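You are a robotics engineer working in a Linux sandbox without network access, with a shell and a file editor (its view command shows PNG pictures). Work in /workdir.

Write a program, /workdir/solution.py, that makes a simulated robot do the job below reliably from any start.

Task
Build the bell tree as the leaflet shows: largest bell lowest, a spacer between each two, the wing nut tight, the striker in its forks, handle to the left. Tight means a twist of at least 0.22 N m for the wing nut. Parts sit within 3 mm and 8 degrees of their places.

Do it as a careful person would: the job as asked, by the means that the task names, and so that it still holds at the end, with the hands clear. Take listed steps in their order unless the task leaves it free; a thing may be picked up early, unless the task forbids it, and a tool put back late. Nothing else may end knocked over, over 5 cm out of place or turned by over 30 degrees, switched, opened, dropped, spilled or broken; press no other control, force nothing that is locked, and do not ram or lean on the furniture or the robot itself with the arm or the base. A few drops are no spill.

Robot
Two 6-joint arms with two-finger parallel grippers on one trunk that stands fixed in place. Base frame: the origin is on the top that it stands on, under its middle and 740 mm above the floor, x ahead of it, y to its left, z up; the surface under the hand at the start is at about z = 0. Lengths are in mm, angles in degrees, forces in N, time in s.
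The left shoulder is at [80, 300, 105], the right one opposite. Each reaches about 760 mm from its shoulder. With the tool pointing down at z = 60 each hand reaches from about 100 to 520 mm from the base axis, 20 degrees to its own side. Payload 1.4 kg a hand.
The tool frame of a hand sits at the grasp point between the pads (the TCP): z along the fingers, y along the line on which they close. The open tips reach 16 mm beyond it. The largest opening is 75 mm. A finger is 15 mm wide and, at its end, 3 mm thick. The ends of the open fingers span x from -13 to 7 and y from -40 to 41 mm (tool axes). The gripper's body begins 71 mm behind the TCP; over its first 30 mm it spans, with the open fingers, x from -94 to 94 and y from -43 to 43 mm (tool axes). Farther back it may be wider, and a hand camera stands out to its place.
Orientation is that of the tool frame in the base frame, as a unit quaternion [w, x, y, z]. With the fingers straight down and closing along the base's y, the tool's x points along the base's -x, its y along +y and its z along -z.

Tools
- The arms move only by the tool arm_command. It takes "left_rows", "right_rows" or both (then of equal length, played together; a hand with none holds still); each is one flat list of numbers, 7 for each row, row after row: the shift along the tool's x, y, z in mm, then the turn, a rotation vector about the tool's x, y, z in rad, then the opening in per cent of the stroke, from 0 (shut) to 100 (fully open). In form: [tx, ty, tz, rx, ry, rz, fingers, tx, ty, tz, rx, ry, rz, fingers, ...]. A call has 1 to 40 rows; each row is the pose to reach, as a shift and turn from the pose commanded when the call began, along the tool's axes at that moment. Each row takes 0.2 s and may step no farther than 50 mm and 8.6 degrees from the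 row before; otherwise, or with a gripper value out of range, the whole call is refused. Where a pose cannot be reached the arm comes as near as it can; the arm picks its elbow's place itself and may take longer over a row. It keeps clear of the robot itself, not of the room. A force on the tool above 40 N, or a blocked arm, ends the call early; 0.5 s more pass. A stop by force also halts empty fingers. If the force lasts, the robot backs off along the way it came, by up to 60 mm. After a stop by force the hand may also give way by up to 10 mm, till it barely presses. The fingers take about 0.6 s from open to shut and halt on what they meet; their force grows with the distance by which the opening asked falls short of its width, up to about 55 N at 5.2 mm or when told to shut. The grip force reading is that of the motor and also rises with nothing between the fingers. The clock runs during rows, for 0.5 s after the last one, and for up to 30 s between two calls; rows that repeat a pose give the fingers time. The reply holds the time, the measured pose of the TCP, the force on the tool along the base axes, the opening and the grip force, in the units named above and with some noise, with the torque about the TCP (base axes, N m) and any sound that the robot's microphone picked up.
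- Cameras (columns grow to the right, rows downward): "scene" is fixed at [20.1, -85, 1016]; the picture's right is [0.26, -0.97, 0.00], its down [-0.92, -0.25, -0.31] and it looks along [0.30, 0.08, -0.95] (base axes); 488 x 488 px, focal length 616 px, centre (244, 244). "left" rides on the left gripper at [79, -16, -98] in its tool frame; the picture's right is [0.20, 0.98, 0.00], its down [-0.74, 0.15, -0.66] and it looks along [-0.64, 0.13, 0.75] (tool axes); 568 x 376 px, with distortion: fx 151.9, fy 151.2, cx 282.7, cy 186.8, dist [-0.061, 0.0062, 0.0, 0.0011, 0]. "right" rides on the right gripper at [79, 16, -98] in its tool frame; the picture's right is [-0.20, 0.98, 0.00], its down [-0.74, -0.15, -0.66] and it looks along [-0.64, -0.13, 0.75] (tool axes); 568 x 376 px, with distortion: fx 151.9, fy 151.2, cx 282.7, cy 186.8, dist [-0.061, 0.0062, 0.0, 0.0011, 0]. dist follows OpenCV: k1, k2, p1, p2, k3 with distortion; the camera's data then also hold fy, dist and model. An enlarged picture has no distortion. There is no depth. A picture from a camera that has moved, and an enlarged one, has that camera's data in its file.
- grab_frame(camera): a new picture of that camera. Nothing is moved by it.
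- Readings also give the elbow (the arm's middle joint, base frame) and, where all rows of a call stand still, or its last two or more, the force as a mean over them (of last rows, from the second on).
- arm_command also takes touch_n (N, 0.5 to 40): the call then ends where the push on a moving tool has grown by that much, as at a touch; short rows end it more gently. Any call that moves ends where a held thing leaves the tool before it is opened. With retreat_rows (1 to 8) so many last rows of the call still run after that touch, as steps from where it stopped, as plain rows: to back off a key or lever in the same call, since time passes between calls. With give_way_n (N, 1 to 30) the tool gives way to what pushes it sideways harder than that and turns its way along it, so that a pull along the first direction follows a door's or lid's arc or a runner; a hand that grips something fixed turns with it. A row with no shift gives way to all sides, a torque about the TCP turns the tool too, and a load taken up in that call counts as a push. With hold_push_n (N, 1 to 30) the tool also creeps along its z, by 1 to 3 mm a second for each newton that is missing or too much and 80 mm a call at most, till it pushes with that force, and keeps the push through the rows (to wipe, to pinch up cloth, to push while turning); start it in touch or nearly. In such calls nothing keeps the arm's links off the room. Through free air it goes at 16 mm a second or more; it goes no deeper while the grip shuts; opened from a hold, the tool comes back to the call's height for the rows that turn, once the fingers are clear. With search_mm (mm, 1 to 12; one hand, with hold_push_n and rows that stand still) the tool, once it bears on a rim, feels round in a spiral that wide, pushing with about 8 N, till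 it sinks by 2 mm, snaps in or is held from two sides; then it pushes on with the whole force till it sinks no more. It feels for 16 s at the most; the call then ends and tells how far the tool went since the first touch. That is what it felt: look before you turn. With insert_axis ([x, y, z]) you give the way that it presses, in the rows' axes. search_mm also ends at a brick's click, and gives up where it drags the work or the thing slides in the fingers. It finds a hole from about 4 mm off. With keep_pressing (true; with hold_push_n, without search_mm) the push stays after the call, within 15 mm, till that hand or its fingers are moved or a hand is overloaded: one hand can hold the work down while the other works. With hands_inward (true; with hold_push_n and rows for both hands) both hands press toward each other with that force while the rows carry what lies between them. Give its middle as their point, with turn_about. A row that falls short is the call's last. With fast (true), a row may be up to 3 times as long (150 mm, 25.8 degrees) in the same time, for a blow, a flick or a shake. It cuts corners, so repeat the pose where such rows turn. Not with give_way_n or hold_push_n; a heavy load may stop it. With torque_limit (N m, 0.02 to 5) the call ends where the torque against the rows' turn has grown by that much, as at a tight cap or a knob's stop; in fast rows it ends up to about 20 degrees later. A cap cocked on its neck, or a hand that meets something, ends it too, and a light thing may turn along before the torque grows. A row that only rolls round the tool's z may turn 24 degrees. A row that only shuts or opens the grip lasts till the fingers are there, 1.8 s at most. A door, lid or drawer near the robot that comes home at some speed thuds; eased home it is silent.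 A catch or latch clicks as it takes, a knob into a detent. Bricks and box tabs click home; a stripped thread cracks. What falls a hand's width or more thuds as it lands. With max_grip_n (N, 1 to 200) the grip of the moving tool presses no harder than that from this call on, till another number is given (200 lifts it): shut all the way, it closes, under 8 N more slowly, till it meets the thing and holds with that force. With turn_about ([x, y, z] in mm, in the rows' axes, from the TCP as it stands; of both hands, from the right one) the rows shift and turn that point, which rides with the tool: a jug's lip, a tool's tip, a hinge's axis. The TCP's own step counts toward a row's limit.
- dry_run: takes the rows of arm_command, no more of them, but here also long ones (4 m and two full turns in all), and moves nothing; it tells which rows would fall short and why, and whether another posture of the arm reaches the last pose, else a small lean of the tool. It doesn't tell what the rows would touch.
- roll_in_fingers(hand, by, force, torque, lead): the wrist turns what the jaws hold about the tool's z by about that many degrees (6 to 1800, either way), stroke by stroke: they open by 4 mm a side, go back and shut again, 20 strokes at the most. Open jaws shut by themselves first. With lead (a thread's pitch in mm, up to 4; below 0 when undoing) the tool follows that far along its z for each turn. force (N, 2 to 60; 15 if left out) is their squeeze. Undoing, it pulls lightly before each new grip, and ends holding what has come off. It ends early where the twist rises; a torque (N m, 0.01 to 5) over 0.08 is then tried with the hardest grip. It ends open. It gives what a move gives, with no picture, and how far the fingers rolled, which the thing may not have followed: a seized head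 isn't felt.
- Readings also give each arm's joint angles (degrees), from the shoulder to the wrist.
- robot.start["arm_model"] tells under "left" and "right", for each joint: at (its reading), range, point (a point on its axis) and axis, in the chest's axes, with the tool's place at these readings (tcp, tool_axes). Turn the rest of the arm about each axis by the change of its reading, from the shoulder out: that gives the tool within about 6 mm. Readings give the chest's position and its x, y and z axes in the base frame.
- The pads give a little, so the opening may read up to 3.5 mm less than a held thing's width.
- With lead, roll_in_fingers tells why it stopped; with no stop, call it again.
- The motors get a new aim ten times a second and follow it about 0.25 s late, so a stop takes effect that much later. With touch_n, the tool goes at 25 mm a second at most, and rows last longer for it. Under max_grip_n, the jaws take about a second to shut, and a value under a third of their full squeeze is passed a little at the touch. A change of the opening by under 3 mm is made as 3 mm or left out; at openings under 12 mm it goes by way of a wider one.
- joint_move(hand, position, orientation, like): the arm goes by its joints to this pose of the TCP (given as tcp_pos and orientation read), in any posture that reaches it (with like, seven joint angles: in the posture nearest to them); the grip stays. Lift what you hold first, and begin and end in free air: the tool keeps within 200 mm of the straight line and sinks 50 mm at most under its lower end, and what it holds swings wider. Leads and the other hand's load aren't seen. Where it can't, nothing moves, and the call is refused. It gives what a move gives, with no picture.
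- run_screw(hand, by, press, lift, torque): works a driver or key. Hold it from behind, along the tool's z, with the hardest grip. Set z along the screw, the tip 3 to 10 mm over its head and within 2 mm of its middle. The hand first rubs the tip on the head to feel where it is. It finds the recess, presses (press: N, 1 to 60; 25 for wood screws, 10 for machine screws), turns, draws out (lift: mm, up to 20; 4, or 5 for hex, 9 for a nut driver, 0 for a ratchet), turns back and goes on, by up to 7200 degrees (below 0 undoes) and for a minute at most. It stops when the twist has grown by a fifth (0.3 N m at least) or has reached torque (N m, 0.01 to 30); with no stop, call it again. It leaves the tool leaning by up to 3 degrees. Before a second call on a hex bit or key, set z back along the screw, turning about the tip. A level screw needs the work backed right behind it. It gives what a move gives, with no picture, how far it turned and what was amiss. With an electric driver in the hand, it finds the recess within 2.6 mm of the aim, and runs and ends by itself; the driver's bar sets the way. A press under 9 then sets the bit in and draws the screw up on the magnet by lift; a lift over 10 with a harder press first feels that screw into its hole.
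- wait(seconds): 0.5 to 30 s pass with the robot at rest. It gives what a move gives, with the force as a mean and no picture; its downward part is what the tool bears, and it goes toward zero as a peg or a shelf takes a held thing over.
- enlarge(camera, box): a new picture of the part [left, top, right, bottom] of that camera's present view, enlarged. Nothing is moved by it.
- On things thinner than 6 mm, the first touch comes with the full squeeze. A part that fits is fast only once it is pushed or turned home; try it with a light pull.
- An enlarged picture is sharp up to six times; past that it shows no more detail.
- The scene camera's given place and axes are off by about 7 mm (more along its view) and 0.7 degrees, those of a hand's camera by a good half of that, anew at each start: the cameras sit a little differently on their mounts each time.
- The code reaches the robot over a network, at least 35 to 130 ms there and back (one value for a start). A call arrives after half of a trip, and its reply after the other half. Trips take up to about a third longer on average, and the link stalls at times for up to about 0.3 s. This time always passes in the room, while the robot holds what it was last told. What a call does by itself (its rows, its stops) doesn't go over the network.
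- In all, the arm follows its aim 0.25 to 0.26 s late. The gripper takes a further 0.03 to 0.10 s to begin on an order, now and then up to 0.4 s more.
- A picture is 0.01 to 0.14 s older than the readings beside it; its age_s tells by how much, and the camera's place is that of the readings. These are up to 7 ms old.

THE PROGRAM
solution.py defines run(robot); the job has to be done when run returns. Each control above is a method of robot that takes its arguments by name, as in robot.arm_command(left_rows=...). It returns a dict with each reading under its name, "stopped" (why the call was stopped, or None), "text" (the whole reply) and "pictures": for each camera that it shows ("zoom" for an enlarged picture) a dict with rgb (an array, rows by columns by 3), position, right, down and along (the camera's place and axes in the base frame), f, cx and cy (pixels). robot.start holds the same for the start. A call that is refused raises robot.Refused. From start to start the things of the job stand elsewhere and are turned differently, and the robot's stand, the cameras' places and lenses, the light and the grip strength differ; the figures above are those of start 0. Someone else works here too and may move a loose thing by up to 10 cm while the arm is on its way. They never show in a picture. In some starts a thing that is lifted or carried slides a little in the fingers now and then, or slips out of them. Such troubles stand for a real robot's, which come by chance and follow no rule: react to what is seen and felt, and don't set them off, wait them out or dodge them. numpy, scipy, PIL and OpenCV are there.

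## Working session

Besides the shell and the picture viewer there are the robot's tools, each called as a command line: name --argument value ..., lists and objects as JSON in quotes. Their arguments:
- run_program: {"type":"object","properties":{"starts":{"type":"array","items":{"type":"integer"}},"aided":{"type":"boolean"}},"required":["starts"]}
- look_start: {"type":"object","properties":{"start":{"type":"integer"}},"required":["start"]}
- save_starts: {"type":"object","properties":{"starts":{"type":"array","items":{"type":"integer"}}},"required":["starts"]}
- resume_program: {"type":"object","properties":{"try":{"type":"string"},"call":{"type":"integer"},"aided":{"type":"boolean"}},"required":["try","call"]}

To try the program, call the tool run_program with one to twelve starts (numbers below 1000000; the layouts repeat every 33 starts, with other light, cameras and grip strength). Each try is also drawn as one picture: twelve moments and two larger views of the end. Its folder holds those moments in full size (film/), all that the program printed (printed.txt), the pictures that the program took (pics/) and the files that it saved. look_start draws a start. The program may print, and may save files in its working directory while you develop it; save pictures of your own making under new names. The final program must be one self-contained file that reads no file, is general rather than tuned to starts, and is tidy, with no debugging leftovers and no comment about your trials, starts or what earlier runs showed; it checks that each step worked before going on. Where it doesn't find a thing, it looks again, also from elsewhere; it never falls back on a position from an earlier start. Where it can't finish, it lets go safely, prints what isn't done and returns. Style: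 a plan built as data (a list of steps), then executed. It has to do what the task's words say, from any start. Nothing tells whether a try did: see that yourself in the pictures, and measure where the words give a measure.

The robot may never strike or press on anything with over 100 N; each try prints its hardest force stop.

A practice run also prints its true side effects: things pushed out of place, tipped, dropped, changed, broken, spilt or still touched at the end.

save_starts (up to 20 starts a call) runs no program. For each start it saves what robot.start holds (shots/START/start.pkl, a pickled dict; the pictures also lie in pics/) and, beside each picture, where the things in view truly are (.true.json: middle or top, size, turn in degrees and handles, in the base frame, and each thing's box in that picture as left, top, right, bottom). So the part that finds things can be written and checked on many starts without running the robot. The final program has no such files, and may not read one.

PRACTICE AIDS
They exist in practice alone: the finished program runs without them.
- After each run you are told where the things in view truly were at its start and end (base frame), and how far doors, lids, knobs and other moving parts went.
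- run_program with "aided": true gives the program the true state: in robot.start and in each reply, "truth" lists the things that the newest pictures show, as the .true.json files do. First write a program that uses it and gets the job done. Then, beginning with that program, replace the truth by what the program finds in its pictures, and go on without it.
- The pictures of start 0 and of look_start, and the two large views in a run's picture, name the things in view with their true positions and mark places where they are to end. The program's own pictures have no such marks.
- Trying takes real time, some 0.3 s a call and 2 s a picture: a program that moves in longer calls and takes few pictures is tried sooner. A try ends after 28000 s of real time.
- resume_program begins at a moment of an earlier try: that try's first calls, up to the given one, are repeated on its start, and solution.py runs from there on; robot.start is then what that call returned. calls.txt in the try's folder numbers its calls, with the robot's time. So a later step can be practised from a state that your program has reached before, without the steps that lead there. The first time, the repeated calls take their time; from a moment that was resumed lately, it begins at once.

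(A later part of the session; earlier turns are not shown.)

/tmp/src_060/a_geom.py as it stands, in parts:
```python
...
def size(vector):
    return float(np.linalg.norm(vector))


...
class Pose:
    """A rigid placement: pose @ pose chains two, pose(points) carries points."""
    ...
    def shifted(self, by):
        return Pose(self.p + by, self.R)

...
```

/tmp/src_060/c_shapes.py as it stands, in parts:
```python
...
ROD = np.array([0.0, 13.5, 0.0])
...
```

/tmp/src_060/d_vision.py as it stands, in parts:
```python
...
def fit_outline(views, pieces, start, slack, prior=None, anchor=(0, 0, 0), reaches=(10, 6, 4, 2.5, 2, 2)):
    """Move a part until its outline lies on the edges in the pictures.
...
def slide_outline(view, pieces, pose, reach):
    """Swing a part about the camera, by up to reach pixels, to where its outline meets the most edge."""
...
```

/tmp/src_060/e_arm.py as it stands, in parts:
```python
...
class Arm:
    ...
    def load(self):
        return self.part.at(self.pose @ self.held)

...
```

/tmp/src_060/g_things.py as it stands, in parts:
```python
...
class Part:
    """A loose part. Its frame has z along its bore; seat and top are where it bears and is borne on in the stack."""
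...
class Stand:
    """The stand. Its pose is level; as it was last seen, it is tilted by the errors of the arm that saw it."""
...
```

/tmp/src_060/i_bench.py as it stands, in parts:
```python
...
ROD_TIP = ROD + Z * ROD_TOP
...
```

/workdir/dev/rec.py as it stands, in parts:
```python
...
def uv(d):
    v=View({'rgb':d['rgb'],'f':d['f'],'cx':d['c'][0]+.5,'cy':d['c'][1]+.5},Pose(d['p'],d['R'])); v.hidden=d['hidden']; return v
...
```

```bash
cd /workdir; cat src/k_job.py; cat src/z_run.py; cat dev/tnear.py
```

```text
# ---------------------------------------------------------------- handling the parts

FEELS = [(0, 0), (-1.2, 0), (1.5, 0), (-0.5, 1.6), (-0.5, -1.6), (-3, 0), (3, 0), (0, 0), (-2, 1), (2, -1), (-2, -1), (2, 1),
         (-4.5, 0), (4.5, 0)]
ROD_END = block((-15, 15), (-15, 15), (-45, 25)) + ROD_TIP
FORKS = block((-95, 80), (FORK_Y - 12, FORK_Y + 12), (PLATE[2], FORK_TOP))
GENTLE, FIRM = 12, 200  # N
TIGHT = 0.3  # N m beyond the twist of the running nut
NUT_HOLDS = {22.5: 15.0, 90.0: 41.0, 157.5: 15.0}  # the widths across flats of the hub and across the wings
NUT_SLACK, STRIKER_SLACK = (0.5, 0.5, 3, 2, 2, 15), (5, 1, 0.7, 15, 0.5, 1)
STRIKER_PLACES = [Pose(STRIKER_PLACE + along * X, rot_x(roll)) for along in (0, 4, -4, 8, -8) for roll in (30, 0)]


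def nut_places(height):
    return [Pose(ROD + Z * height, rot_z(yaw)) for yaw in range(0, 180, 20)]


def seat_at(stand, arm):
    """Where the seat of the part that an arm holds is, in the stand's axes from the foot of the rod."""
    return stand.inverse()(arm.load().pose(arm.part.seat * Z)) - ROD


def next_hold(yaw, high):
    """The highest heading at which the hand can take the nut, and its turn from the wings' direction."""
    return max((high + 4 - (high + 4 - yaw - turned) % 180, turned) for turned in NUT_HOLDS)


class Job:
    def __init__(self, robot):
        self.bench = Bench(robot)
        self.planner = Planner(self.bench)
        self.last_seen = None
        self.unchecked = self.doubtful = None
        self.nut = self.striker = None
        self.running_twists = [0.1]

    def holder(self):
        return next((arm for arm in self.bench.arms if arm.part), None)

    def loose(self, kind, width):
        return [part for part in self.bench.parts if (part.kind, part.width) == (kind, width)]

    def move(self, arm, goal, **options):
        if not arm.go(goal, **options):
            raise Trouble(f'the {arm.hand} hand was stopped')
        if arm.part and not arm.holds():
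            raise Trouble(f'the {arm.part} slipped')

    def withdraw(self, arm, goal, **options):
        self.move(arm, arm.within_reach(goal), **options)

    def release(self, arm, opening):
        part = arm.load()
        arm.part = None
        arm.grip(opening)
        arm.friction.doubt(0.5)
        return part

    def fetch(self, kind, width):
        """Get a part into a hand so that it can go to its place; gives the arm and the way."""
        for _ in range(12):
            arm = self.holder()
            if arm is None:
                self.pick(kind, width)
                continue
            way = self.planner.way(arm, arm.part, arm.held, arm.grasp.opening)[1] if arm.grasp.good else None
            if way is not None:
                return arm, way
            self.put_down(arm)
        raise Trouble(f'no hand gets a good hold of the {kind}')

    def pick(self, kind, width):
        """Take a part of some kind, or do what has to be done before that."""
        def all_found():
            return (kind, width) not in self.bench.missing()

        if not all_found():
            self.bench.survey(self.last_seen, all_found)
        self.unchecked, self.doubtful = None if all_found() else self.doubtful, None
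        parts, known = self.loose(kind, width), {}
        if self.unchecked or not parts:
            raise Trouble(f'the {kind} is not found')
        ways = [(part, *self.planner.direct(part, known)) for part in parts]
        choice = best_of((merit, (part, grasp)) for part, merit, grasp in ways)[1]
        if choice:
            return self.take(*choice)
        for style, part in itertools.product((PLAIN, *TIGHT_STYLES), parts):
            far = min(size(part.pose.p - arm_base(hand)) for hand in SIDE) > 520
            grasp = None if far and style != PLAIN else self.planner.detour(part, known, style)
            if grasp:
                return self.take(part, grasp)
            way = far and style == PLAIN and kind in ('bell', 'spacer') and self.planner.drag_way(part)
            if way:
                return self.drag(part, *way)
        self.planner.failures.clear()
        self.lose(parts[0])
        self.clear_hands()
        raise Trouble(f'no hand can get at the {parts[0]}')

    def lose(self, part):
        """Give up what is known of a loose part, so that it is sought anew."""
        self.bench.parts.remove(part)
        self.last_seen = part.pose.p

    def confirm(self, arm, part):
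        """Look at a loose part from near by; tells whether it is about where it was thought to be."""
        seen = self.bench.inspect(arm, [part], 16)
        if seen is None:
            self.lose(part)
            return False
        before, part.pose = part.pose, seen.pose
        return size(seen.pose(part.middle) - before(part.middle)) < 14 and size(turn_of(seen.pose.R @ before.R.T)) < 12

    def take(self, part, grasp):
        bench, arm = self.bench, grasp.arm
        bench.park(bench.other(arm))
        self.planner.failures.append(grasp.pose(part))
        if not self.planner.accepted(grasp, part):
            return
        arm.asked_opening = grasp.opening
        bench.travel(arm, grasp.pose(part, HOVER), within=3)
        if not self.confirm(arm, part) or not self.planner.accepted(grasp, part, 0):
            return
        for height in (HOVER / 2, 6):
            self.move(arm, grasp.pose(part, height), within=2.5)
            fit = refit_closely(bench.look(arm, part.world(), 1.4), part, resting_slack(part), grasp.point)
            if fit.support < 0.5:
                raise Trouble(f'the {part} is no longer where it was')
            part.pose = fit.pose
        self.move(arm, grasp.pose(part), within=1.0, free=False)
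        arm.grasp, before = grasp, arm.pose
        if pose_gap(before, grasp.pose(part)) > 5:
            raise Trouble(f'the {arm.hand} hand does not get to the {part}')
        if pose_gap(before, grasp.pose(part)) > 2:
            arm.relax()
        arm.grip(0, max_grip_n=FIRM if grasp.good else GENTLE)
        if not arm.holds():
            raise Trouble(f'the fingers missed the {part}')
        held = before.inverse() @ part.pose
        arm.part, arm.held = part, held.shifted(-held(grasp.point)[1] * Y)
        bench.parts.remove(part)
        arm.friction.doubt(0.5)
        self.withdraw(arm, grasp.pose(part, HOVER))
        bench.sight_held(arm)
        self.planner.failures.pop()

    def bear_down(self, arm, pose):
        """Lower the hand to a pose, and a little below, till it bears on something."""
        for depth in (6, 12, 18, 24):
            self.move(arm, pose.shifted(-depth * Z), pace=8, free=False)
            if arm.pose(TIP)[2] - pose(TIP)[2] + depth > 4:
                break

    def put_down(self, arm):
        bench, part = self.bench, arm.part
        way = self.planner.table_way(arm, part, arm.held, arm.grasp.opening, {})
        way = way or next(self.planner.table_ways(arm, part, arm.held, arm.grasp.opening), None)
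        if way is None:
            raise Trouble(f'there is no place to set the {part} down')
        tool, resting = way
        self.planner.failures.append(tool)
        bench.travel(arm, tool.shifted(HOVER * Z))
        self.move(arm, tool.shifted(12 * Z), within=2)
        if pose_gap(arm.pose, tool.shifted(12 * Z)) > 10:
            raise Trouble(f'the {part} does not come down to the table')
        if size(resting.pose.p - part.pose.p) > 20:
            self.planner.failures.pop()
        if part.upright or arm.load().pose.tilt < 20:
            self.bear_down(arm, tool)
        else:
            self.move(arm, tool.shifted(Z), within=1.0, free=False)
        arm.relax()
        part = self.release(arm, arm.grasp.opening)
        part.pose = part.resting(part.pose(part.middle), resting.pose.R).pose
        bench.parts.append(part)
        self.withdraw(arm, tool.shifted(HOVER * Z))
        self.confirm(arm, part)

    def drag(self, part, arm, tool, shift):
        """Draw a round part that lies too far off for a grasp nearer, with a fingertip pressed into its bore."""
        bench, offset = self.bench, tool.shifted(-part.pose.p)
        bench.park(bench.other(arm))
        self.planner.failures.append(tool)
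        arm.asked_opening = WIDE
        bench.travel(arm, tool.shifted(30 * Z), within=3)
        for height in (12, 4):
            if not self.confirm(arm, part) or joint_room(arm.solve(offset.shifted(part.pose.p + height * Z))) < 1:
                return
            self.move(arm, offset.shifted(part.pose.p + height * Z), within=1.5)
        tool = offset.shifted(part.pose.p)
        for by in (-12 * Z, shift - 12 * Z):
            self.move(arm, tool.shifted(by), pace=6, free=False)
        arm.relax()
        part.pose = part.pose.shifted((arm.pose.p - tool.p) * [1, 1, 0] - 4 * unit(shift))
        self.withdraw(arm, arm.pose.shifted(30 * Z))
        self.confirm(arm, part)

    def find_again(self, arm):
        """Look for the stand from farther off."""
        used = []
        for _ in range(4):
            self.bench.view_from(arm, self.bench.stand.pose(STAND_MARKS), used)
            if self.bench.sight_stand(arm):
                return
        raise Trouble('the stand is not found')

    def approach(self, arm, hover, points):
        """Bring the hand to a pose that depends on the stand's, and give the stand's pose as seen from there."""
        bench = self.bench
        bench.park(bench.other(arm))
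        bench.travel(arm, hover(bench.stand.pose), within=3)
        if arm.part:
            bench.sight_held(arm)
        seen = bench.sight_near(arm, points)
        if seen is None:
            self.find_again(arm)
            raise Trouble('the stand was not where it had been')
        return seen

    def feel_tip(self, arm, stand, heading, aside):
        """Line the held part up by sight with a point beside the rod's axis, and press it lightly down.

        Gives the stand's pose as last seen, and the height that the part has come to.
        """
        aside = rot_z(heading) @ [*aside, 0]
        for _ in range(4):
            self.move(arm, on_rod(stand.shifted(aside), arm.part, arm.held, heading, ROD_TOP + 4), within=0.8)
            stand = self.bench.sight_near(arm, ROD_END) or stand
            if size(seat_at(stand.shifted(aside), arm)[:2]) < 0.9 + size(aside) / 4:
                break
        self.move(arm, on_rod(stand.shifted(aside), arm.part, arm.held, heading, ROD_TOP - 10), pace=4, free=False)
        return stand, seat_at(stand, arm)[2]

    def enter(self, arm, heading):
        """Set the held part on the rod's tip; gives the stand's pose as seen from there."""
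        part, sunk = arm.part, ROD_TOP - 5.5
        stand = self.approach(arm, lambda stand: on_rod(stand, part, arm.held, heading, ROD_TOP + part.seat + 22), ROD_END)
        if part.kind == 'nut':
            stand, tip = self.feel_tip(arm, stand, heading, (0, 5))
            sunk = tip - 2.2
        for aside in FEELS:
            stand, height = self.feel_tip(arm, stand, heading, aside)
            if height < sunk:
                return stand
        arm.grasp.good = False
        raise Trouble(f'the {part} does not go on the rod')

    def wobble(self, arm, stand, heading):
        """Rock the held part once round the rod under a light push, so that an edge that has caught comes free."""
        height, forward = seat_at(stand, arm)[2] - 6, rot_z(heading) @ X
        centred, poses = on_rod(stand, arm.part, arm.held, heading, height), []
        for angle in range(0, 400, 30):
            out = 3 * rot_z(heading + angle) @ X
            poses.append(centred.turned(turn(np.cross(Z, out + forward)), stand(ROD + Z * height)).shifted(out - forward))
        arm.follow([q for q in map(arm.solve, poses) if joint_room(q) > 0], free=False)

    def lead_down(self, arm, stand, heading, end):
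        """Lead the held part down the rod by stretches, to a height."""
        catches = 0
        while catches < 4:
            height = max(seat_at(stand, arm)[2] - 24, end)
            self.move(arm, on_rod(stand, arm.part, arm.held, heading, height), pace=12, free=False)
            if seat_at(stand, arm)[2] > height + 7:
                catches += 1
                self.wobble(arm, stand, heading)
            elif height == end:
                return
        if seat_at(stand, arm)[2] > min(end + 20, THREAD_FOOT - 6):
            raise Trouble(f'the {arm.part} sticks on the rod')
        arm.relax()

    def back_off(self, arm):
        self.withdraw(arm, arm.pose @ Pose(-HOVER * Z))

    def stack(self, kind, width):
        stand = self.bench.stand
        if self.unchecked is None:
            arm, (heading, drop) = self.fetch(kind, width)
            self.lead_down(arm, self.enter(arm, heading), heading, stand.level() + drop)
            self.unchecked = arm, self.release(arm, arm.grasp.opening - 3)
            self.back_off(arm)
        place = stand.place_for(self.unchecked[1])
        stand.stack.append(self.unchecked[1])
        try:
            self.check([place], (0.5, 0.5, 2, 1, 1, 0.01))
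        except Exception:
            stand.stack.pop()
            raise

    def sight_at_stand(self, part, places, slack, across=None, arm=None):
        """Set a part's pose by a look, if it is at one of some places in the stand's frame; tells whether it is.

        A long part is looked at across its direction, by the camera that gets the best view of that kind.
        """
        bench, used, points = self.bench, [], places[0](part.points[::7])
        if across is not None:
            arm = max(bench.workers(), key=lambda arm: bench.vantage(arm, bench.stand.pose(points), across=across)[1])
        for attempt in range(3):
            if attempt or across is not None:
                bench.view_from(arm, bench.stand.pose(points), used, across)
            pose = bench.sight_fitted(arm, part, places, slack)
            if pose:
                part.pose = pose
                return True
        return False

    def check(self, places, slack, across=None):
        """Make sure that the part that was last let go at the stand is in place.

        If it is not seen there, it is sought on the table, and if it is not there either, at the stand once more.
        """
        arm, part = self.unchecked
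        if not self.sight_at_stand(part, places, slack, across, arm):
            self.unchecked, self.doubtful, self.last_seen = None, self.unchecked, self.bench.stand.pose.p
            raise Trouble(f'the {part} is not in its place')
        self.unchecked = None
        self.bench.fitted.append(part)
        return part

    def start_nut(self):
        if self.unchecked is None:
            arm, (first, last) = self.fetch('nut', 0)
            stand = self.enter(arm, first)
            poses = [on_rod(stand, arm.part, arm.held, heading, NUT_START - 4) for heading in np.arange(first, last - 1, -5)]
            arm.follow([arm.solve(pose) for pose in poses], free=False)
            arm.relax()
            self.unchecked = arm, self.release(arm, WIDE)
            self.back_off(arm)
        self.nut = self.check(nut_places(NUT_START), NUT_SLACK)

    def swing(self, arm, centre, lean, end, step, **options):
        """Turn the hand about the rod till it has some heading."""
        start = end + wrap(heading_of(arm.pose) - end)
        headings = np.linspace(start, end, int(abs(end - start) // step) + 2)[1:]
        path = [arm.solve(pinch(centre, 5, heading, lean)) for heading in headings]
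        if min(map(joint_room, path)) < 0:
            raise Trouble('the hand cannot turn that far')
        return arm.follow(path, **options)

    def follow_nut(self, arm, trust=0):
        """Set the nut's pose right by a look. The turn that it should have is kept if the look is within trust of it."""
        bench, nut = self.bench, self.nut
        expected = bench.stand.pose.inverse() @ nut.pose
        near = [Pose(ROD + Z * expected.p[2], rot_z(expected.yaw + turned)) for turned in (0, 10, -10)]
        for places in (near, nut_places(expected.p[2]), nut_places(NUT_START) + nut_places(THREAD_FOOT + 1)):
            pose = bench.sight_fitted(arm, nut, places, NUT_SLACK, 0.6)
            if pose:
                yaw = nut.pose.yaw if abs(wrap(pose.yaw - nut.pose.yaw, 180)) < trust else pose.yaw
                nut.pose = Pose(pose.p, rot_z(yaw))
                return
        raise Trouble('the nut is not seen on the rod')

    def tighten_nut(self):
        nut, way = self.nut, self.planner.turning_way(self.nut)
        if way is None:
            raise Trouble('no hand has room to turn the nut')
        arm, lean, low, high = way
        arm.asked_opening = WIDE
        self.approach(arm, lambda stand: pinch(stand(ROD_TIP), 5, high - 10, lean) @ Pose(-HOVER * Z), ROD_END)
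        self.follow_nut(arm)
        self.move(arm, pinch(nut.pose(8 * Z), 5, high - 10, lean))
        for stroke in range(60):
            self.swing(arm, nut.pose(8 * Z), lean, next_hold(nut.pose.yaw, high)[0], 7)
            self.follow_nut(arm, 18 * bool(stroke))
            (start, turned), centre = next_hold(nut.pose.yaw, high), nut.pose(8 * Z)
            self.swing(arm, centre, lean, start, 7)
            arm.settle(pinch(centre, 5, start, lean), 1.8, 2)
            if abs(arm.grip(0, max_grip_n=FIRM) - NUT_HOLDS[turned]) > 2.5:
                raise Trouble('the fingers missed the nut')
            tight = self.turn_nut(arm, centre, lean, low) and abs(arm.opening - NUT_HOLDS[turned]) < 2.5
            heading = heading_of(arm.pose)
            nut.pose = Pose(nut.pose.p + Z * PITCH * wrap(heading - start) / 360, rot_z(heading - turned))
            arm.relax()
            arm.grip(WIDE)
            if tight:
                self.back_off(arm)
                return
        raise Trouble('the nut does not come tight')

    def turn_nut(self, arm, centre, lean, low):
        """Turn the gripped nut on, down to some heading at most; tells whether it has come tight.

        It is turned in one go till the twist rises, and from there by small steps for as long as the twist lasts.
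        """
        width = arm.opening
        for _ in range(4):
            if self.swing(arm, centre, lean, low, 3, free=False, torque_limit=0.2):
                self.running_twists.append(arm.twist())
                break
            twists = [0.0]
            for heading in np.arange(low + wrap(heading_of(arm.pose) - low) - 3, low - 2, -3):
                if abs(arm.opening - width) > 2.5:
                    return False
                arm.follow([arm.solve(pinch(centre, 5, heading, lean))], hold=2, free=False)
                twists.append(arm.twist() - np.median(self.running_twists))
                if min(twists[-2:]) > TIGHT - 0.04 and twists[-1] > TIGHT or twists[-1] > 1.5 * TIGHT:
                    return True
                if len(twists) > 4 and np.mean(twists[-4:]) < 0.06:
                    break
            else:
                break
        return False

    def reach_forks(self, arm, roll, along=0.0):
        """Bring the hand to where it holds the striker in its forks, or a little along them; gives the stand's pose."""
        def at(stand, above):
            return in_forks(stand @ Pose(along * X), arm.held, roll, above)

        stand = self.approach(arm, lambda stand: at(stand, HOVER), FORKS)
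        self.move(arm, at(stand, 16), within=1.5)
        if arm.part:
            self.bench.sight_held(arm)
        stand = self.bench.sight_near(arm, FORKS) or stand
        self.move(arm, at(stand, 8), within=1.0)
        self.move(arm, at(stand, 1), free=False)
        if arm.settle(at(stand, 1), 1.2, 2) > 1.5:
            arm.relax()
        return stand

    def leave_forks(self, arm, stand, roll):
        self.withdraw(arm, arm.pose.shifted(stand.R @ rot_x(roll) @ Z * HOVER), pace=10)

    def lay_striker(self):
        if self.unchecked is None:
            arm, roll = self.fetch('striker', 0)
            stand = self.reach_forks(arm, roll)
            self.unchecked = arm, self.release(arm, arm.grasp.opening - 9)
            self.leave_forks(arm, stand, roll)
        self.striker = self.check(STRIKER_PLACES, STRIKER_SLACK, self.bench.stand.pose.R[:, 0])

    def striker_miss(self):
        """How far along its forks the striker is from its place."""
        stand = self.bench.stand
        if not self.sight_at_stand(self.striker, STRIKER_PLACES, STRIKER_SLACK, stand.pose.R[:, 0]):
            raise Trouble('the striker is not seen in its forks')
        return stand.seen.inverse()(self.striker.pose.p)[0] - STRIKER_PLACE[0]

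    def centre_striker(self):
        """Slide the striker along its forks till it lies as the leaflet shows."""
        for tolerance in (1.5, 1.7, 2.0, 2.3):
            misses = [self.striker_miss(), self.striker_miss()]
            miss = np.clip(np.median(misses + [self.striker_miss()] if np.ptp(misses) > 1.5 else misses), -7, 7)
            if abs(miss) < tolerance:
                return
            way = self.planner.sliding_way(self.striker)
            if way is None:
                raise Trouble('no hand has room to slide the striker')
            (grasp, roll), arm = way, way[0].arm
            arm.grasp, arm.held, arm.asked_opening = grasp, grasp.held(self.striker.at(Pose())), grasp.opening - 9
            stand = self.reach_forks(arm, roll, miss / 2)
            arm.grip(0, max_grip_n=FIRM)
            if arm.holds():
                self.move(arm, arm.pose.shifted(Z / 2 - miss * stand.R[:, 0]), within=0.6, free=False)
            arm.grip(grasp.opening - 9)
            self.leave_forks(arm, stand, roll)
        raise Trouble('the striker lies too far to one side')

    def clear_hands(self):
        for arm in self.bench.arms:
            self.bench.park(arm)

    def let_go(self):
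        """Set down what a hand still holds."""
        if self.holder():
            self.put_down(self.holder())

    def recover(self):
        """After a step has failed: note a lost part, and lead the hands into the clear."""
        for arm in self.bench.arms:
            arm.rest()
            arm.relax()
            if self.bench.stand is None:
                continue
            at_rod = size((arm.pose(TIP) - self.bench.stand.pose(ROD))[:2]) < 30
            if arm.part and not arm.holds():
                part = self.release(arm, arm.grasp.opening)
                self.last_seen = part.pose.p * [1, 1, 0]
                self.unchecked = (arm, part) if size((part.pose.p - self.bench.stand.pose.p)[:2]) < 90 else None
            if arm.part:
                rise = (ROD_TOP + 22 if at_rod else HOVER) - arm.load().world()[:, 2].min()
                arm.go(arm.within_reach(arm.pose.shifted(max(rise, 0) * Z)), pace=15, free=False)
                continue
            arm.grip(max(arm.asked_opening, min(arm.opening + 15, STROKE)))
            if at_rod and arm.pose.p[2] < ROD_TOP + 45:
                self.back_off(arm)
            elif arm.pose.p[2] < 60:
                self.withdraw(arm, arm.pose.shifted(HOVER * Z))
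# ---------------------------------------------------------------- the plan

Step = collections.namedtuple('Step', 'words action arguments', defaults=[()])
ATTEMPTS = 6


def make_plan(job):
    bench = job.bench
    plan = [Step('raise the hands', bench.raise_hands),
            Step('find the stand', bench.find_stand),
            Step('learn where the hands truly are', bench.calibrate_arms),
            Step('find the parts', bench.find_parts)]
    for width in BELL_WIDTHS:
        plan.append(Step(f'put the {width} mm bell on the rod', job.stack, ('bell', width)))
        if width != BELL_WIDTHS[-1]:
            plan.append(Step(f'put a spacer on the {width} mm bell', job.stack, ('spacer', 0)))
    return plan + [Step('start the wing nut on the thread', job.start_nut),
                   Step('turn the wing nut tight', job.tighten_nut),
                   Step('lay the striker in its forks', job.lay_striker),
                   Step('slide the striker to the middle', job.centre_striker),
                   Step('take the hands away', job.clear_hands)]


def carry_out(job, step):
    """Try a step till it has worked, and tell whether it has."""
    for _ in range(ATTEMPTS):
        try:
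            step.action(*step.arguments)
            return True
        except Exception as trouble:
            print(f'Could not yet {step.words}: {trouble}.')
            job.recover()
    return False


def run(robot):
    job = Job(robot)
    plan = make_plan(job)
    for number, step in enumerate(plan):
        if not carry_out(job, step):
            carry_out(job, Step('set down what is held', job.let_go))
            carry_out(job, plan[-1])
            print('Not done: ' + '; '.join(left.words for left in plan[number:]) + '.')
            return
    print('The bell tree is built.')
from rec import *
def nears(runs,felt=True):
    for run in runs:
        for f in sorted(glob.glob(f'/workdir/runs/{run}_start*/near*.pkl')):
            d=pickle.load(open(f,'rb'))
            if felt!=('felt' in d): continue
            st=Stand(Pose(*d['stand'])); st.stack=[Part(k,Pose(),w) for k,w in d['stack']]
            yield f.split('start')[1].replace('/near',':')[:-4],[uv(v) for v in d['views']],st,d
if __name__=='__main__':
    E=[]; ims=[]
    for name,views,st,d in nears(sys.argv[1].split(',')):
        f=fit_near(views,st); e=rot_z(-d['heading'])@(d['felt']-f.pose(ROD_TIP)); E.append(e)
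        print('%-8s %-11s %s%d'%(name,d['part'],d['hand'][0],d['lean']),e[:2].round(1),'%.2f'%f.support,turn_of(f.pose.R@st.pose.R.T).round(1),(f.pose(ROD_TIP)-st.pose(ROD_TIP)).round(1))
        if name in sys.argv[2:]: ims+=[draw(v,st.shape(),f.pose,1.5) for v in views]
    print('mean',np.mean(E,0),'sd',np.std(E,0))
    if ims: cv2.imwrite('/tmp/m.png',np.vstack([np.hstack(ims[i:i+2]) for i in range(0,len(ims),2)]))
```

```bash
cd /workdir; cat src/d_vision.py; cat dev/rec.py; grep -n "near" dev/hooks.py dev/watch.py | head -20
```

```text
# ---------------------------------------------------------------- pictures

MIXES = {'gold': (0.5, 0.5, -1.0), 'red': (1.0, -1.0, 0.0), 'grey': (1.5, 0.0, -1.5),
         'bright': (0.33, 0.33, 0.33), 'dark': (-0.33, -0.33, -0.33)}


class View:
    """A picture without distortion and the pose of its camera."""

    def __init__(self, picture, pose=None):
        self.rgb = np.asarray(picture['rgb'], np.float32)
        self.pose = pose or camera_pose(picture)
        self.f = float(picture['f'])
        self.centre = np.array([picture['cx'], picture['cy']], float) - 0.5
        self.shape = self.rgb.shape[:2]
        self.hidden = np.zeros(self.shape, np.uint8)
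        self.maps = {}

    def depth(self, points):
        return (np.asarray(points, float) - self.pose.p) @ self.pose.R[:, 2]

    def project(self, points):
        v = (np.asarray(points, float) - self.pose.p) @ self.pose.R
        return v[..., :2] / np.maximum(v[..., 2:], 5.0) * self.f + self.centre

    def rays(self, pixels):
        v = (np.asarray(pixels, float) - self.centre) / self.f
        return unit(np.concatenate([v, np.ones_like(v[..., :1])], -1) @ self.pose.R.T)

    def within(self, pixels, border=2):
        pixels = np.asarray(pixels)
        return ((pixels >= border) & (pixels <= np.array(self.shape[::-1]) - 1 - border)).all(-1)

    def outline(self, points):
        pixels = np.clip(self.project(points), -2e4, 2e4).astype(np.float32)
        return cv2.convexHull(pixels)[:, 0]

    def mask(self, points):
        mask = np.zeros(self.shape, np.uint8)
        if self.depth(points).max() > 5:
            cv2.fillConvexPoly(mask, np.round(self.outline(points) * 8).astype(np.int32), 1, shift=3)
        return mask

    def hide(self, points, margin=2):
        """Leave out of all fits what a convex body covers."""
        disc = cv2.getStructuringElement(cv2.MORPH_ELLIPSE, (2 * margin + 1,) * 2)
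        self.hidden |= cv2.dilate(self.mask(points), disc)

    def shown(self, pixels):
        u = np.clip(np.round(pixels).astype(int), 0, np.array(self.shape[::-1]) - 1)
        return self.within(pixels) & (self.hidden[u[..., 1], u[..., 0]] == 0)

    def edge_map(self, edge):
        """A picture that falls by about 1 across an outline of that kind, from inside to outside."""
        if edge not in self.maps:
            level = cv2.blur(self.rgb.mean(2), (61, 61)) + 30
            image = self.rgb / level[..., None] * 2.2 if edge == 'any' else self.rgb @ np.float32(MIXES[edge]) / level * 1.5
            self.maps[edge] = cv2.GaussianBlur(image, (0, 0), 0.7)
        return self.maps[edge]

    def grain(self, edge):
        if (edge, 'grain') not in self.maps:
            steps = np.atleast_3d(np.diff(self.edge_map(edge)[::4], axis=1))
            self.maps[edge, 'grain'] = float(np.median(np.linalg.norm(steps, axis=2)))
        return self.maps[edge, 'grain']

    def shrunk(self, factor):
        """The same view with its pixels larger by a factor."""
        (cx, cy), scale = (self.centre + 0.5) / factor, {'dsize': None, 'fx': 1 / factor, 'fy': 1 / factor}
        view = View({'rgb': cv2.resize(self.rgb, interpolation=cv2.INTER_AREA, **scale),
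                     'f': self.f / factor, 'cx': cx, 'cy': cy}, self.pose)
        view.hidden = cv2.resize(self.hidden, interpolation=cv2.INTER_NEAREST, **scale)
        return view

    def slopes(self, edge, blur):
        if (edge, blur) not in self.maps:
            image = cv2.GaussianBlur(self.edge_map(edge), (0, 0), blur) * blur * 0.3
            self.maps[edge, blur] = cv2.Sobel(image, -1, 1, 0), cv2.Sobel(image, -1, 0, 1)
        return self.maps[edge, blur]


def camera_pose(picture):
    axes = np.column_stack([picture['right'], picture['down'], picture['along']])
    return Pose(picture['position'], Rotation.from_matrix(axes).as_matrix())


def sample(image, pixels):
    pixels = np.asarray(pixels, np.float32)
    return cv2.remap(image, pixels[..., 0], pixels[..., 1], cv2.INTER_LINEAR, borderMode=cv2.BORDER_REPLICATE)


def inside_by(hull, pixels):
    """How far pixels lie inside a convex outline."""
    along = np.roll(hull, -1, 0) - hull
    keep = np.linalg.norm(along, axis=1) > 1e-3
    inward = unit(along[keep])[:, ::-1] * [-1, 1]
    return (pixels @ inward.T - (hull[keep] * inward).sum(1)).min(1, initial=1e6)


def trace(view, pieces, pose, spacing=5.0):
    """Points along the visible outline of each piece: (piece, points in the part's frame, pixels, normals)."""
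    outlines = []
    for piece in pieces:
        world = pose(piece.points)
        facing = piece.facing is None or unit(view.pose.p - world.mean(0)) @ pose.R @ piece.facing > 0.12
        if facing and view.depth(world).min() > 10:
            pixels = view.project(world)
            order = cv2.convexHull(pixels.astype(np.float32), returnPoints=False)[:, 0]
            if len(order) > 2:
                outlines.append((piece, order, pixels[order], view.depth(world[order])))
    traced = []
    for piece, order, hull, depth in outlines:
        if not piece.edge:
            continue
        along = np.roll(hull, -1, 0) - hull
        length = np.linalg.norm(along, axis=1) + 1e-9
        ends = np.cumsum(length)
        count = int(np.clip(ends[-1] / spacing, 12, 400))
        at = (np.arange(count) + 0.5) * ends[-1] / count
        i = np.searchsorted(ends, at)
        j = (i + 1) % len(order)
        share = 1 - (ends[i] - at) / length[i]
        pixels = hull[i] + along[i] * share[:, None]
        share = (share * depth[i] / (share * depth[i] + (1 - share) * depth[j]))[:, None]
        points = piece.points[order[i]] * (1 - share) + piece.points[order[j]] * share
        normals = unit(along[i])[:, ::-1] * [1, -1]
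        keep = view.shown(pixels)
        for other, _, cover, _ in outlines:
            if isinstance(other, Body):
                keep &= ~other.covers(pose.inverse()(view.pose.p), points)
            elif other is not piece and other.layer >= piece.layer and other.facing is None:
                keep &= inside_by(cover, pixels) < -1.5
        if keep.any():
            traced.append((piece, points[keep], pixels[keep], normals[keep]))
    return traced


def edge_offsets(view, edge, pixels, normals, reach):
    """How far along each normal the edge lies, and how strong it is."""
    steps = np.arange(-reach - 1, reach + 1.01, 0.5)
    lines = pixels[:, None] + steps[None, :, None] * normals[:, None]
    across = normals[:, None, ::-1] * [1, -1]
    image = view.edge_map(edge)
    profile = sum(sample(image, lines + across * k) for k in (-1.5, 0, 1.5)) / 3
    fall = profile[:, :-2] - profile[:, 2:]
    fall = np.linalg.norm(fall, axis=2) if edge == 'any' else fall
    steps = steps[1:-1]
    peak = (fall[:, 1:-1] >= fall[:, :-2]) & (fall[:, 1:-1] > fall[:, 2:])
    merit = peak * np.sqrt(np.maximum(fall[:, 1:-1], 0)) * np.exp(-0.7 * (steps[1:-1] / reach) ** 2)
    i, k = np.arange(len(pixels)), merit.argmax(1) + 1
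    a, b, c = fall[i, k - 1], fall[i, k], fall[i, k + 1]
    offsets = steps[k] + np.clip(0.25 * (a - c) / np.minimum(a - 2 * b + c, -1e-6), -0.3, 0.3)
    return offsets, np.where(merit.max(1) > 0, b - 2 * view.grain(edge), 0.0)


class Fit:
    """A part's pose as fitted to pictures, with the share of its outline that was found."""

    def __init__(self, pose, support, count, shares):
        self.pose, self.support, self.count, self.shares = pose, support, count, shares

    @property
    def evenness(self):
        """The share that was found, with each kind of piece counting the same however long its outline is."""
        kinds = collections.defaultdict(list)
        for piece, share in self.shares.items():
            kinds[piece.layer, piece.weight].append(share)
        return np.mean([np.mean(shares) for shares in kinds.values()] or [0.0])


def fit_outline(views, pieces, start, slack, prior=None, anchor=(0, 0, 0), reaches=(10, 6, 4, 2.5, 2, 2)):
    """Move a part until its outline lies on the edges in the pictures.

    slack: how far the anchor (x, y, z) and the turn (about x, y, z) may be from the prior pose.
    """
    prior, pose, firm = prior or start, start, 1 / np.asarray(slack, float) ** 2
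    shares = {}
    for reach in reaches:
        pivot, rows, misses, weights, shares = pose(anchor), [], [], [], {}
        for view in views:
            for piece, points, pixels, normals in trace(view, pieces, pose):
                offsets, strength = edge_offsets(view, piece.edge, pixels, normals, reach)
                world = pose(points)
                local = (world - view.pose.p) @ view.pose.R
                slope = np.c_[normals, -(normals * local[:, :2]).sum(1) / local[:, 2]] * view.f / local[:, 2:]
                slope = slope @ view.pose.R.T
                rows.append(np.c_[slope, np.radians(np.cross(world - pivot, slope))])
                misses.append(offsets)
                weights.append(np.clip((strength - 0.02) / 0.06, 0, 1) * piece.weight)
                shares.setdefault(piece, []).extend((strength > 0.03) & (np.abs(offsets) < 1.2))
        if not rows:
            break
        rows, misses, weights = np.vstack(rows), np.concatenate(misses), np.concatenate(weights)
        away = np.r_[pivot - prior(anchor), turn_of(pose.R @ prior.R.T)]
        step = np.zeros(6)
        for scale in (1.0, 0.5, 0.3, 0.25):
            w = weights / (1 + ((misses - rows @ step) / (scale * reach)) ** 2) ** 2 / (0.45 * reach) ** 2
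            normal = rows.T @ (rows * w[:, None]) + np.diag(firm)
            step = np.linalg.solve(normal, rows.T @ (w * misses) - firm * away)
        pose = pose.turned(turn(step[3:]), pivot).shifted(step[:3])
    found = np.concatenate([[]] + list(shares.values()))
    return Fit(pose, found.mean() if len(found) else 0.0, int(found.sum()),
               {piece: float(np.mean(hits)) for piece, hits in shares.items()})


def slide_outline(view, pieces, pose, reach):
    """Swing a part about the camera, by up to reach pixels, to where its outline meets the most edge."""
    reach = int(np.clip(reach, 6, 110))
    step = 2 + reach // 30
    blur = step + 0.5
    shifts = block(range(-reach, reach + 1, step), range(-reach, reach + 1, step), [0])[:, :2]
    merit, middle = np.zeros(len(shifts)), []
    for piece, _, pixels, normals in trace(view, pieces, pose, spacing=8.0):
        at = shifts[:, None] + pixels
        du, dv = (np.atleast_3d(sample(image, at)) for image in view.slopes(piece.edge, blur))
        rise, cross = (du * n[:, :1] + dv * n[:, 1:] for n in (normals, normals[:, ::-1] * [1, -1]))
        fall = np.linalg.norm(rise, axis=2) if piece.edge == 'any' else -rise[..., 0]
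        merit += (np.clip(fall - np.linalg.norm(cross, axis=2), 0, 0.5) * view.shown(at)).sum(1) * piece.weight
        middle.append(pixels)
    if not middle:
        return pose
    middle = np.vstack(middle).mean(0)
    best = shifts[np.argmax(merit * (1 - 0.15 * (shifts ** 2).sum(1) / reach ** 2))]
    return pose.turned(swing(view.rays(middle), view.rays(middle + best)), view.pose.p)


from lib import *
def uv(d):
    v=View({'rgb':d['rgb'],'f':d['f'],'cx':d['c'][0]+.5,'cy':d['c'][1]+.5},Pose(d['p'],d['R'])); v.hidden=d['hidden']; return v
def up(t): return Part(t[0],Pose(t[2],t[3]),t[1])
def things(k):
    th={}
    for c in ('scene','left','right'):
        for t in json.load(open(f'/workdir/shots/{k%33}/pics/000_{c}.true.json'))['things']: th[(t['name'],tuple(t['centre']))]=t
    return list(th.values())
def recs(run,kind):
    for f in sorted(glob.glob(f'/workdir/runs/{run}_start*/rec*.pkl')):
        d=pickle.load(open(f,'rb'))
        if d['guesses'][0][0]!=kind: continue
        k=int(f.split('start')[1].split('/')[0]); g=[up(t) for t in d['guesses']]; m=g[0].pose(g[0].middle)
        t=min(things(k),key=lambda t:size(np.array(t['centre'][:2])-m[:2])+(0 if kind in t['name'] and 'stand' not in t['name'] else 30))
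        yield '%d/%s'%(k,f[-7:-4]),uv(d['view']),g,d['reach'],t,(kind in t['name'] and size(np.array(t['centre'][:2])-m[:2])<70)
dev/watch.py:3:watch(Bench,'sight_near',args=False)
dev/watch.py:26:_near=Bench.sight_near
dev/watch.py:27:def near(s,arm,points):
dev/watch.py:28:    r=_near(s,arm,points)
dev/watch.py:31:Bench.sight_near=near
dev/watch.py:32:_fit_near=fit_near
dev/watch.py:34:def fit_near(views,stand):
dev/watch.py:35:    f=_fit_near(views,stand); NEAR[0]=dict(views=[pv(v) for v in views],stand=(stand.pose.p,stand.pose.R),stack=[(p.kind,p.width) for p in stand.stack],out=(f.pose.p,f.pose.R),name='near%04d.pkl'%P.n)
```

```bash
cd /workdir; cat > /tmp/tn2.py <<'E'
import sys; sys.path.insert(0,'/workdir/dev')
from tnear import *
import time
from multiprocessing import Pool
def fit_near2(views, stand):
    def fit(start):
        rough = fit_outline(views[:1], shape, start, slack, pose, anchor, (9, 6, 4, 3))
        return fit_outline(views, shape, rough.pose, slack, pose, anchor, (8, 5, 3, 2, 2))
    pose, shape = stand.pose, stand.shape()
    slack, anchor = (6, 6, 6, 0.7, 0.7, 2), ROD + 90 * Z
    slid = slide_outline(views[0], shape, pose, 12 * views[0].f / size(pose(anchor) - views[0].pose.p))
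    fits=[fit(pose.shifted(slid(anchor) - pose(anchor)))]
    if fits[0].support<0.72:
        for s in ((0,0,0),(6,0,0),(-6,0,0),(0,6,0),(0,-6,0),(0,0,6),(0,0,-6)):
            fits.append(fit(pose.shifted(np.array(s,float))))
    return fits
def one(f):
    d=pickle.load(open(f,'rb'))
    st=Stand(Pose(*d['stand'])); st.stack=[Part(k,Pose(),w) for k,w in d['stack']]
    views=[uv(v) for v in d['views']]
    t=time.time(); fits=fit_near2(views,st); t=time.time()-t
    if len(fits)==1: return None
    b=max(fits,key=lambda f:f.support)
    return '%s n%d %s | d %s | tip %s  %.1fs'%(f.split('runs/')[1],len(st.stack),' '.join('%.2f'%f.support for f in fits),(b.pose(ROD_TIP)-fits[0].pose(ROD_TIP)).round(1),(b.pose(ROD_TIP)-st.pose(ROD_TIP)).round(1),t)
if __name__=='__main__':
    fs=[f for r in sys.argv[1].split(',') for f in sorted(glob.glob(f'/workdir/runs/{r}_start*/near*.pkl'))]
    print(len(fs))
    with Pool(4) as p:
        for r in p.imap(one,fs):
            if r: print(r,flush=True)
E
nproc; timeout 400 python3 /tmp/tn2.py 060 2>&1 | tail -80
```

```text
2
1169
060_start266/near0720.pkl n11 0.72 0.71 0.72 0.47 0.71 0.72 0.72 0.58 | d [0. 0. 0.] | tip [ 0.9 -2.1  1.7]  21.4s
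060_start266/near0750.pkl n11 0.71 0.71 0.71 0.60 0.70 0.70 0.71 0.37 | d [ 0. -0. -0.] | tip [ 2.6 -0.4  1.3]  27.5s
060_start266/near0788.pkl n11 0.71 0.71 0.72 0.42 0.71 0.71 0.71 0.54 | d [0. 0. 0.] | tip [ 0.8 -1.7  1.3]  28.0s
060_start266/near0919.pkl n11 0.72 0.72 0.73 0.43 0.72 0.73 0.73 0.55 | d [ 0.  0. -0.] | tip [ 0.  -1.9  1.4]  26.4s
060_start266/near0928.pkl n11 0.69 0.69 0.70 0.43 0.70 0.70 0.70 0.43 | d [-0.1 -0.1  0. ] | tip [ 2.4 -1.3  0.8]  26.4s
060_start266/near0941.pkl n11 0.71 0.71 0.73 0.41 0.72 0.49 0.72 0.58 | d [ 0. -0.  0.] | tip [1.8 0.4 0.8]  26.0s
060_start266/near0967.pkl n11 0.67 0.67 0.68 0.67 0.67 0.67 0.64 0.65 | d [ 0.7  0.3 -0.7] | tip [-0.2 -0.2  0.2]  25.3s
060_start266/near1006.pkl n11 0.72 0.72 0.72 0.72 0.72 0.72 0.72 0.54 | d [ 0. -0.  0.] | tip [-0.4 -0.9  0.9]  23.9s
060_start266/near1020.pkl n11 0.72 0.73 0.72 0.72 0.72 0.51 0.64 0.61 | d [-0. -0. -0.] | tip [-0.3  0.   1. ]  23.8s
060_start266/near1116.pkl n11 0.69 0.69 0.69 0.69 0.69 0.69 0.69 0.35 | d [ 0.  -0.1  0. ] | tip [ 1.8 -4.2  2.3]  22.4s
060_start266/near1120.pkl n11 0.59 0.59 0.59 0.59 0.59 0.59 0.59 0.59 | d [-0.  0. -0.] | tip [-0.1 -1.4  1.3]  23.8s
060_start271/near0286.pkl n4 0.71 0.70 0.71 0.71 0.71 0.71 0.71 0.71 | d [-0.  0. -0.] | tip [-1.8  2.6  2.3]  11.9s
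060_start271/near0450.pkl n8 0.70 0.70 0.70 0.70 0.70 0.70 0.71 0.70 | d [-0.  0. -0.] | tip [-0.9  1.2  2. ]  19.8s
060_start271/near0612.pkl n11 0.69 0.69 0.69 0.51 0.70 0.69 0.69 0.69 | d [ 0.  0. -0.] | tip [-0.9 -0.6  1.8]  21.7s
060_start271/near0661.pkl n11 0.69 0.68 0.55 0.68 0.69 0.69 0.69 0.69 | d [-0.  0. -0.] | tip [-0.   0.6 -0.2]  21.6s
060_start271/near0672.pkl n11 0.71 0.71 0.70 0.55 0.71 0.72 0.72 0.69 | d [-0.3 -0.2  0.3] | tip [-0.2  1.1  1.3]  23.2s
060_start271/near0727.pkl n11 0.72 0.72 0.71 0.77 0.72 0.71 0.72 0.76 | d [ 0.5  0.6 -0.4] | tip [-0.5 -0.9  1.5]  25.4s
060_start271/near0749.pkl n11 0.71 0.72 0.72 0.72 0.72 0.71 0.72 0.74 | d [ 0.6  0.3 -0.5] | tip [-0.5 -1.   1.1]  26.0s
060_start271/near0768.pkl n11 0.70 0.71 0.70 0.71 0.70 0.71 0.71 0.76 | d [ 0.6  0.4 -0.6] | tip [-0.  -1.   1.1]  24.9s
060_start271/near1012.pkl n11 0.64 0.64 0.64 0.64 0.64 0.64 0.64 0.40 | d [ 0.  0. -0.] | tip [-0.6  0.1  2.6]  23.8s
060_start271/near1044.pkl n11 0.65 0.65 0.65 0.65 0.66 0.65 0.65 0.39 | d [-0.  0. -0.] | tip [-0.3 -0.9  3.1]  25.5s
060_start274/near0819.pkl n11 0.71 0.72 0.72 0.72 0.72 0.72 0.72 0.77 | d [ 0.7  0.2 -0.6] | tip [0.  0.6 0.6]  16.4s
060_start275/near0897.pkl n11 0.65 0.64 0.64 0.64 0.64 0.65 0.65 0.64 | d [-0.  0. -0.] | tip [1.9 1.  1.4]  24.2s
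```

```bash
cd /workdir; cat > /tmp/tn3.py <<'E'
import sys; sys.path.insert(0,'/tmp')
from tn2 import *
fs=['060_start297/near1232','060_start297/near1245','060_start297/near1258','057_start211/near1071','057_start211/near1080','057_start201/near1039']
with Pool(2) as p:
    for r in p.imap(one,['/workdir/runs/'+f+'.pkl' for f in fs]): print(r,flush=True)
E
OMP_NUM_THREADS=1 OPENBLAS_NUM_THREADS=1 timeout 200 python3 /tmp/tn3.py
```

```text
060_start297/near1232.pkl n11 0.52 0.54 0.89 0.89 0.53 0.89 0.49 0.88 | d [-5.1 -2.6  0.8] | tip [-6.1  0.3  0.9]  8.8s
060_start297/near1245.pkl n11 0.52 0.83 0.83 0.79 0.52 0.83 0.47 0.83 | d [-5.4 -2.8  0.9] | tip [-6.   2.2  1.8]  12.8s
060_start297/near1258.pkl n11 0.53 0.83 0.83 0.78 0.53 0.82 0.83 0.82 | d [-5.4 -2.6  0.9] | tip [-6.8  3.7  1.2]  11.7s
057_start211/near1071.pkl n11 0.48 0.71 0.71 0.52 0.71 0.53 0.71 0.52 | d [-0.4  4.8 -0.3] | tip [-0.4 -0.5  0.1]  12.4s
057_start211/near1080.pkl n11 0.52 0.53 0.51 0.53 0.69 0.53 0.70 0.53 | d [ 1.3  6.3 -0.3] | tip [-4.   1.8  0.5]  11.9s
057_start201/near1039.pkl n11 0.53 0.75 0.54 0.51 0.76 0.55 0.75 0.55 | d [ 0.1 11.8 -2.1] | tip [ 0.3  1.2 -0.7]  10.6s
```

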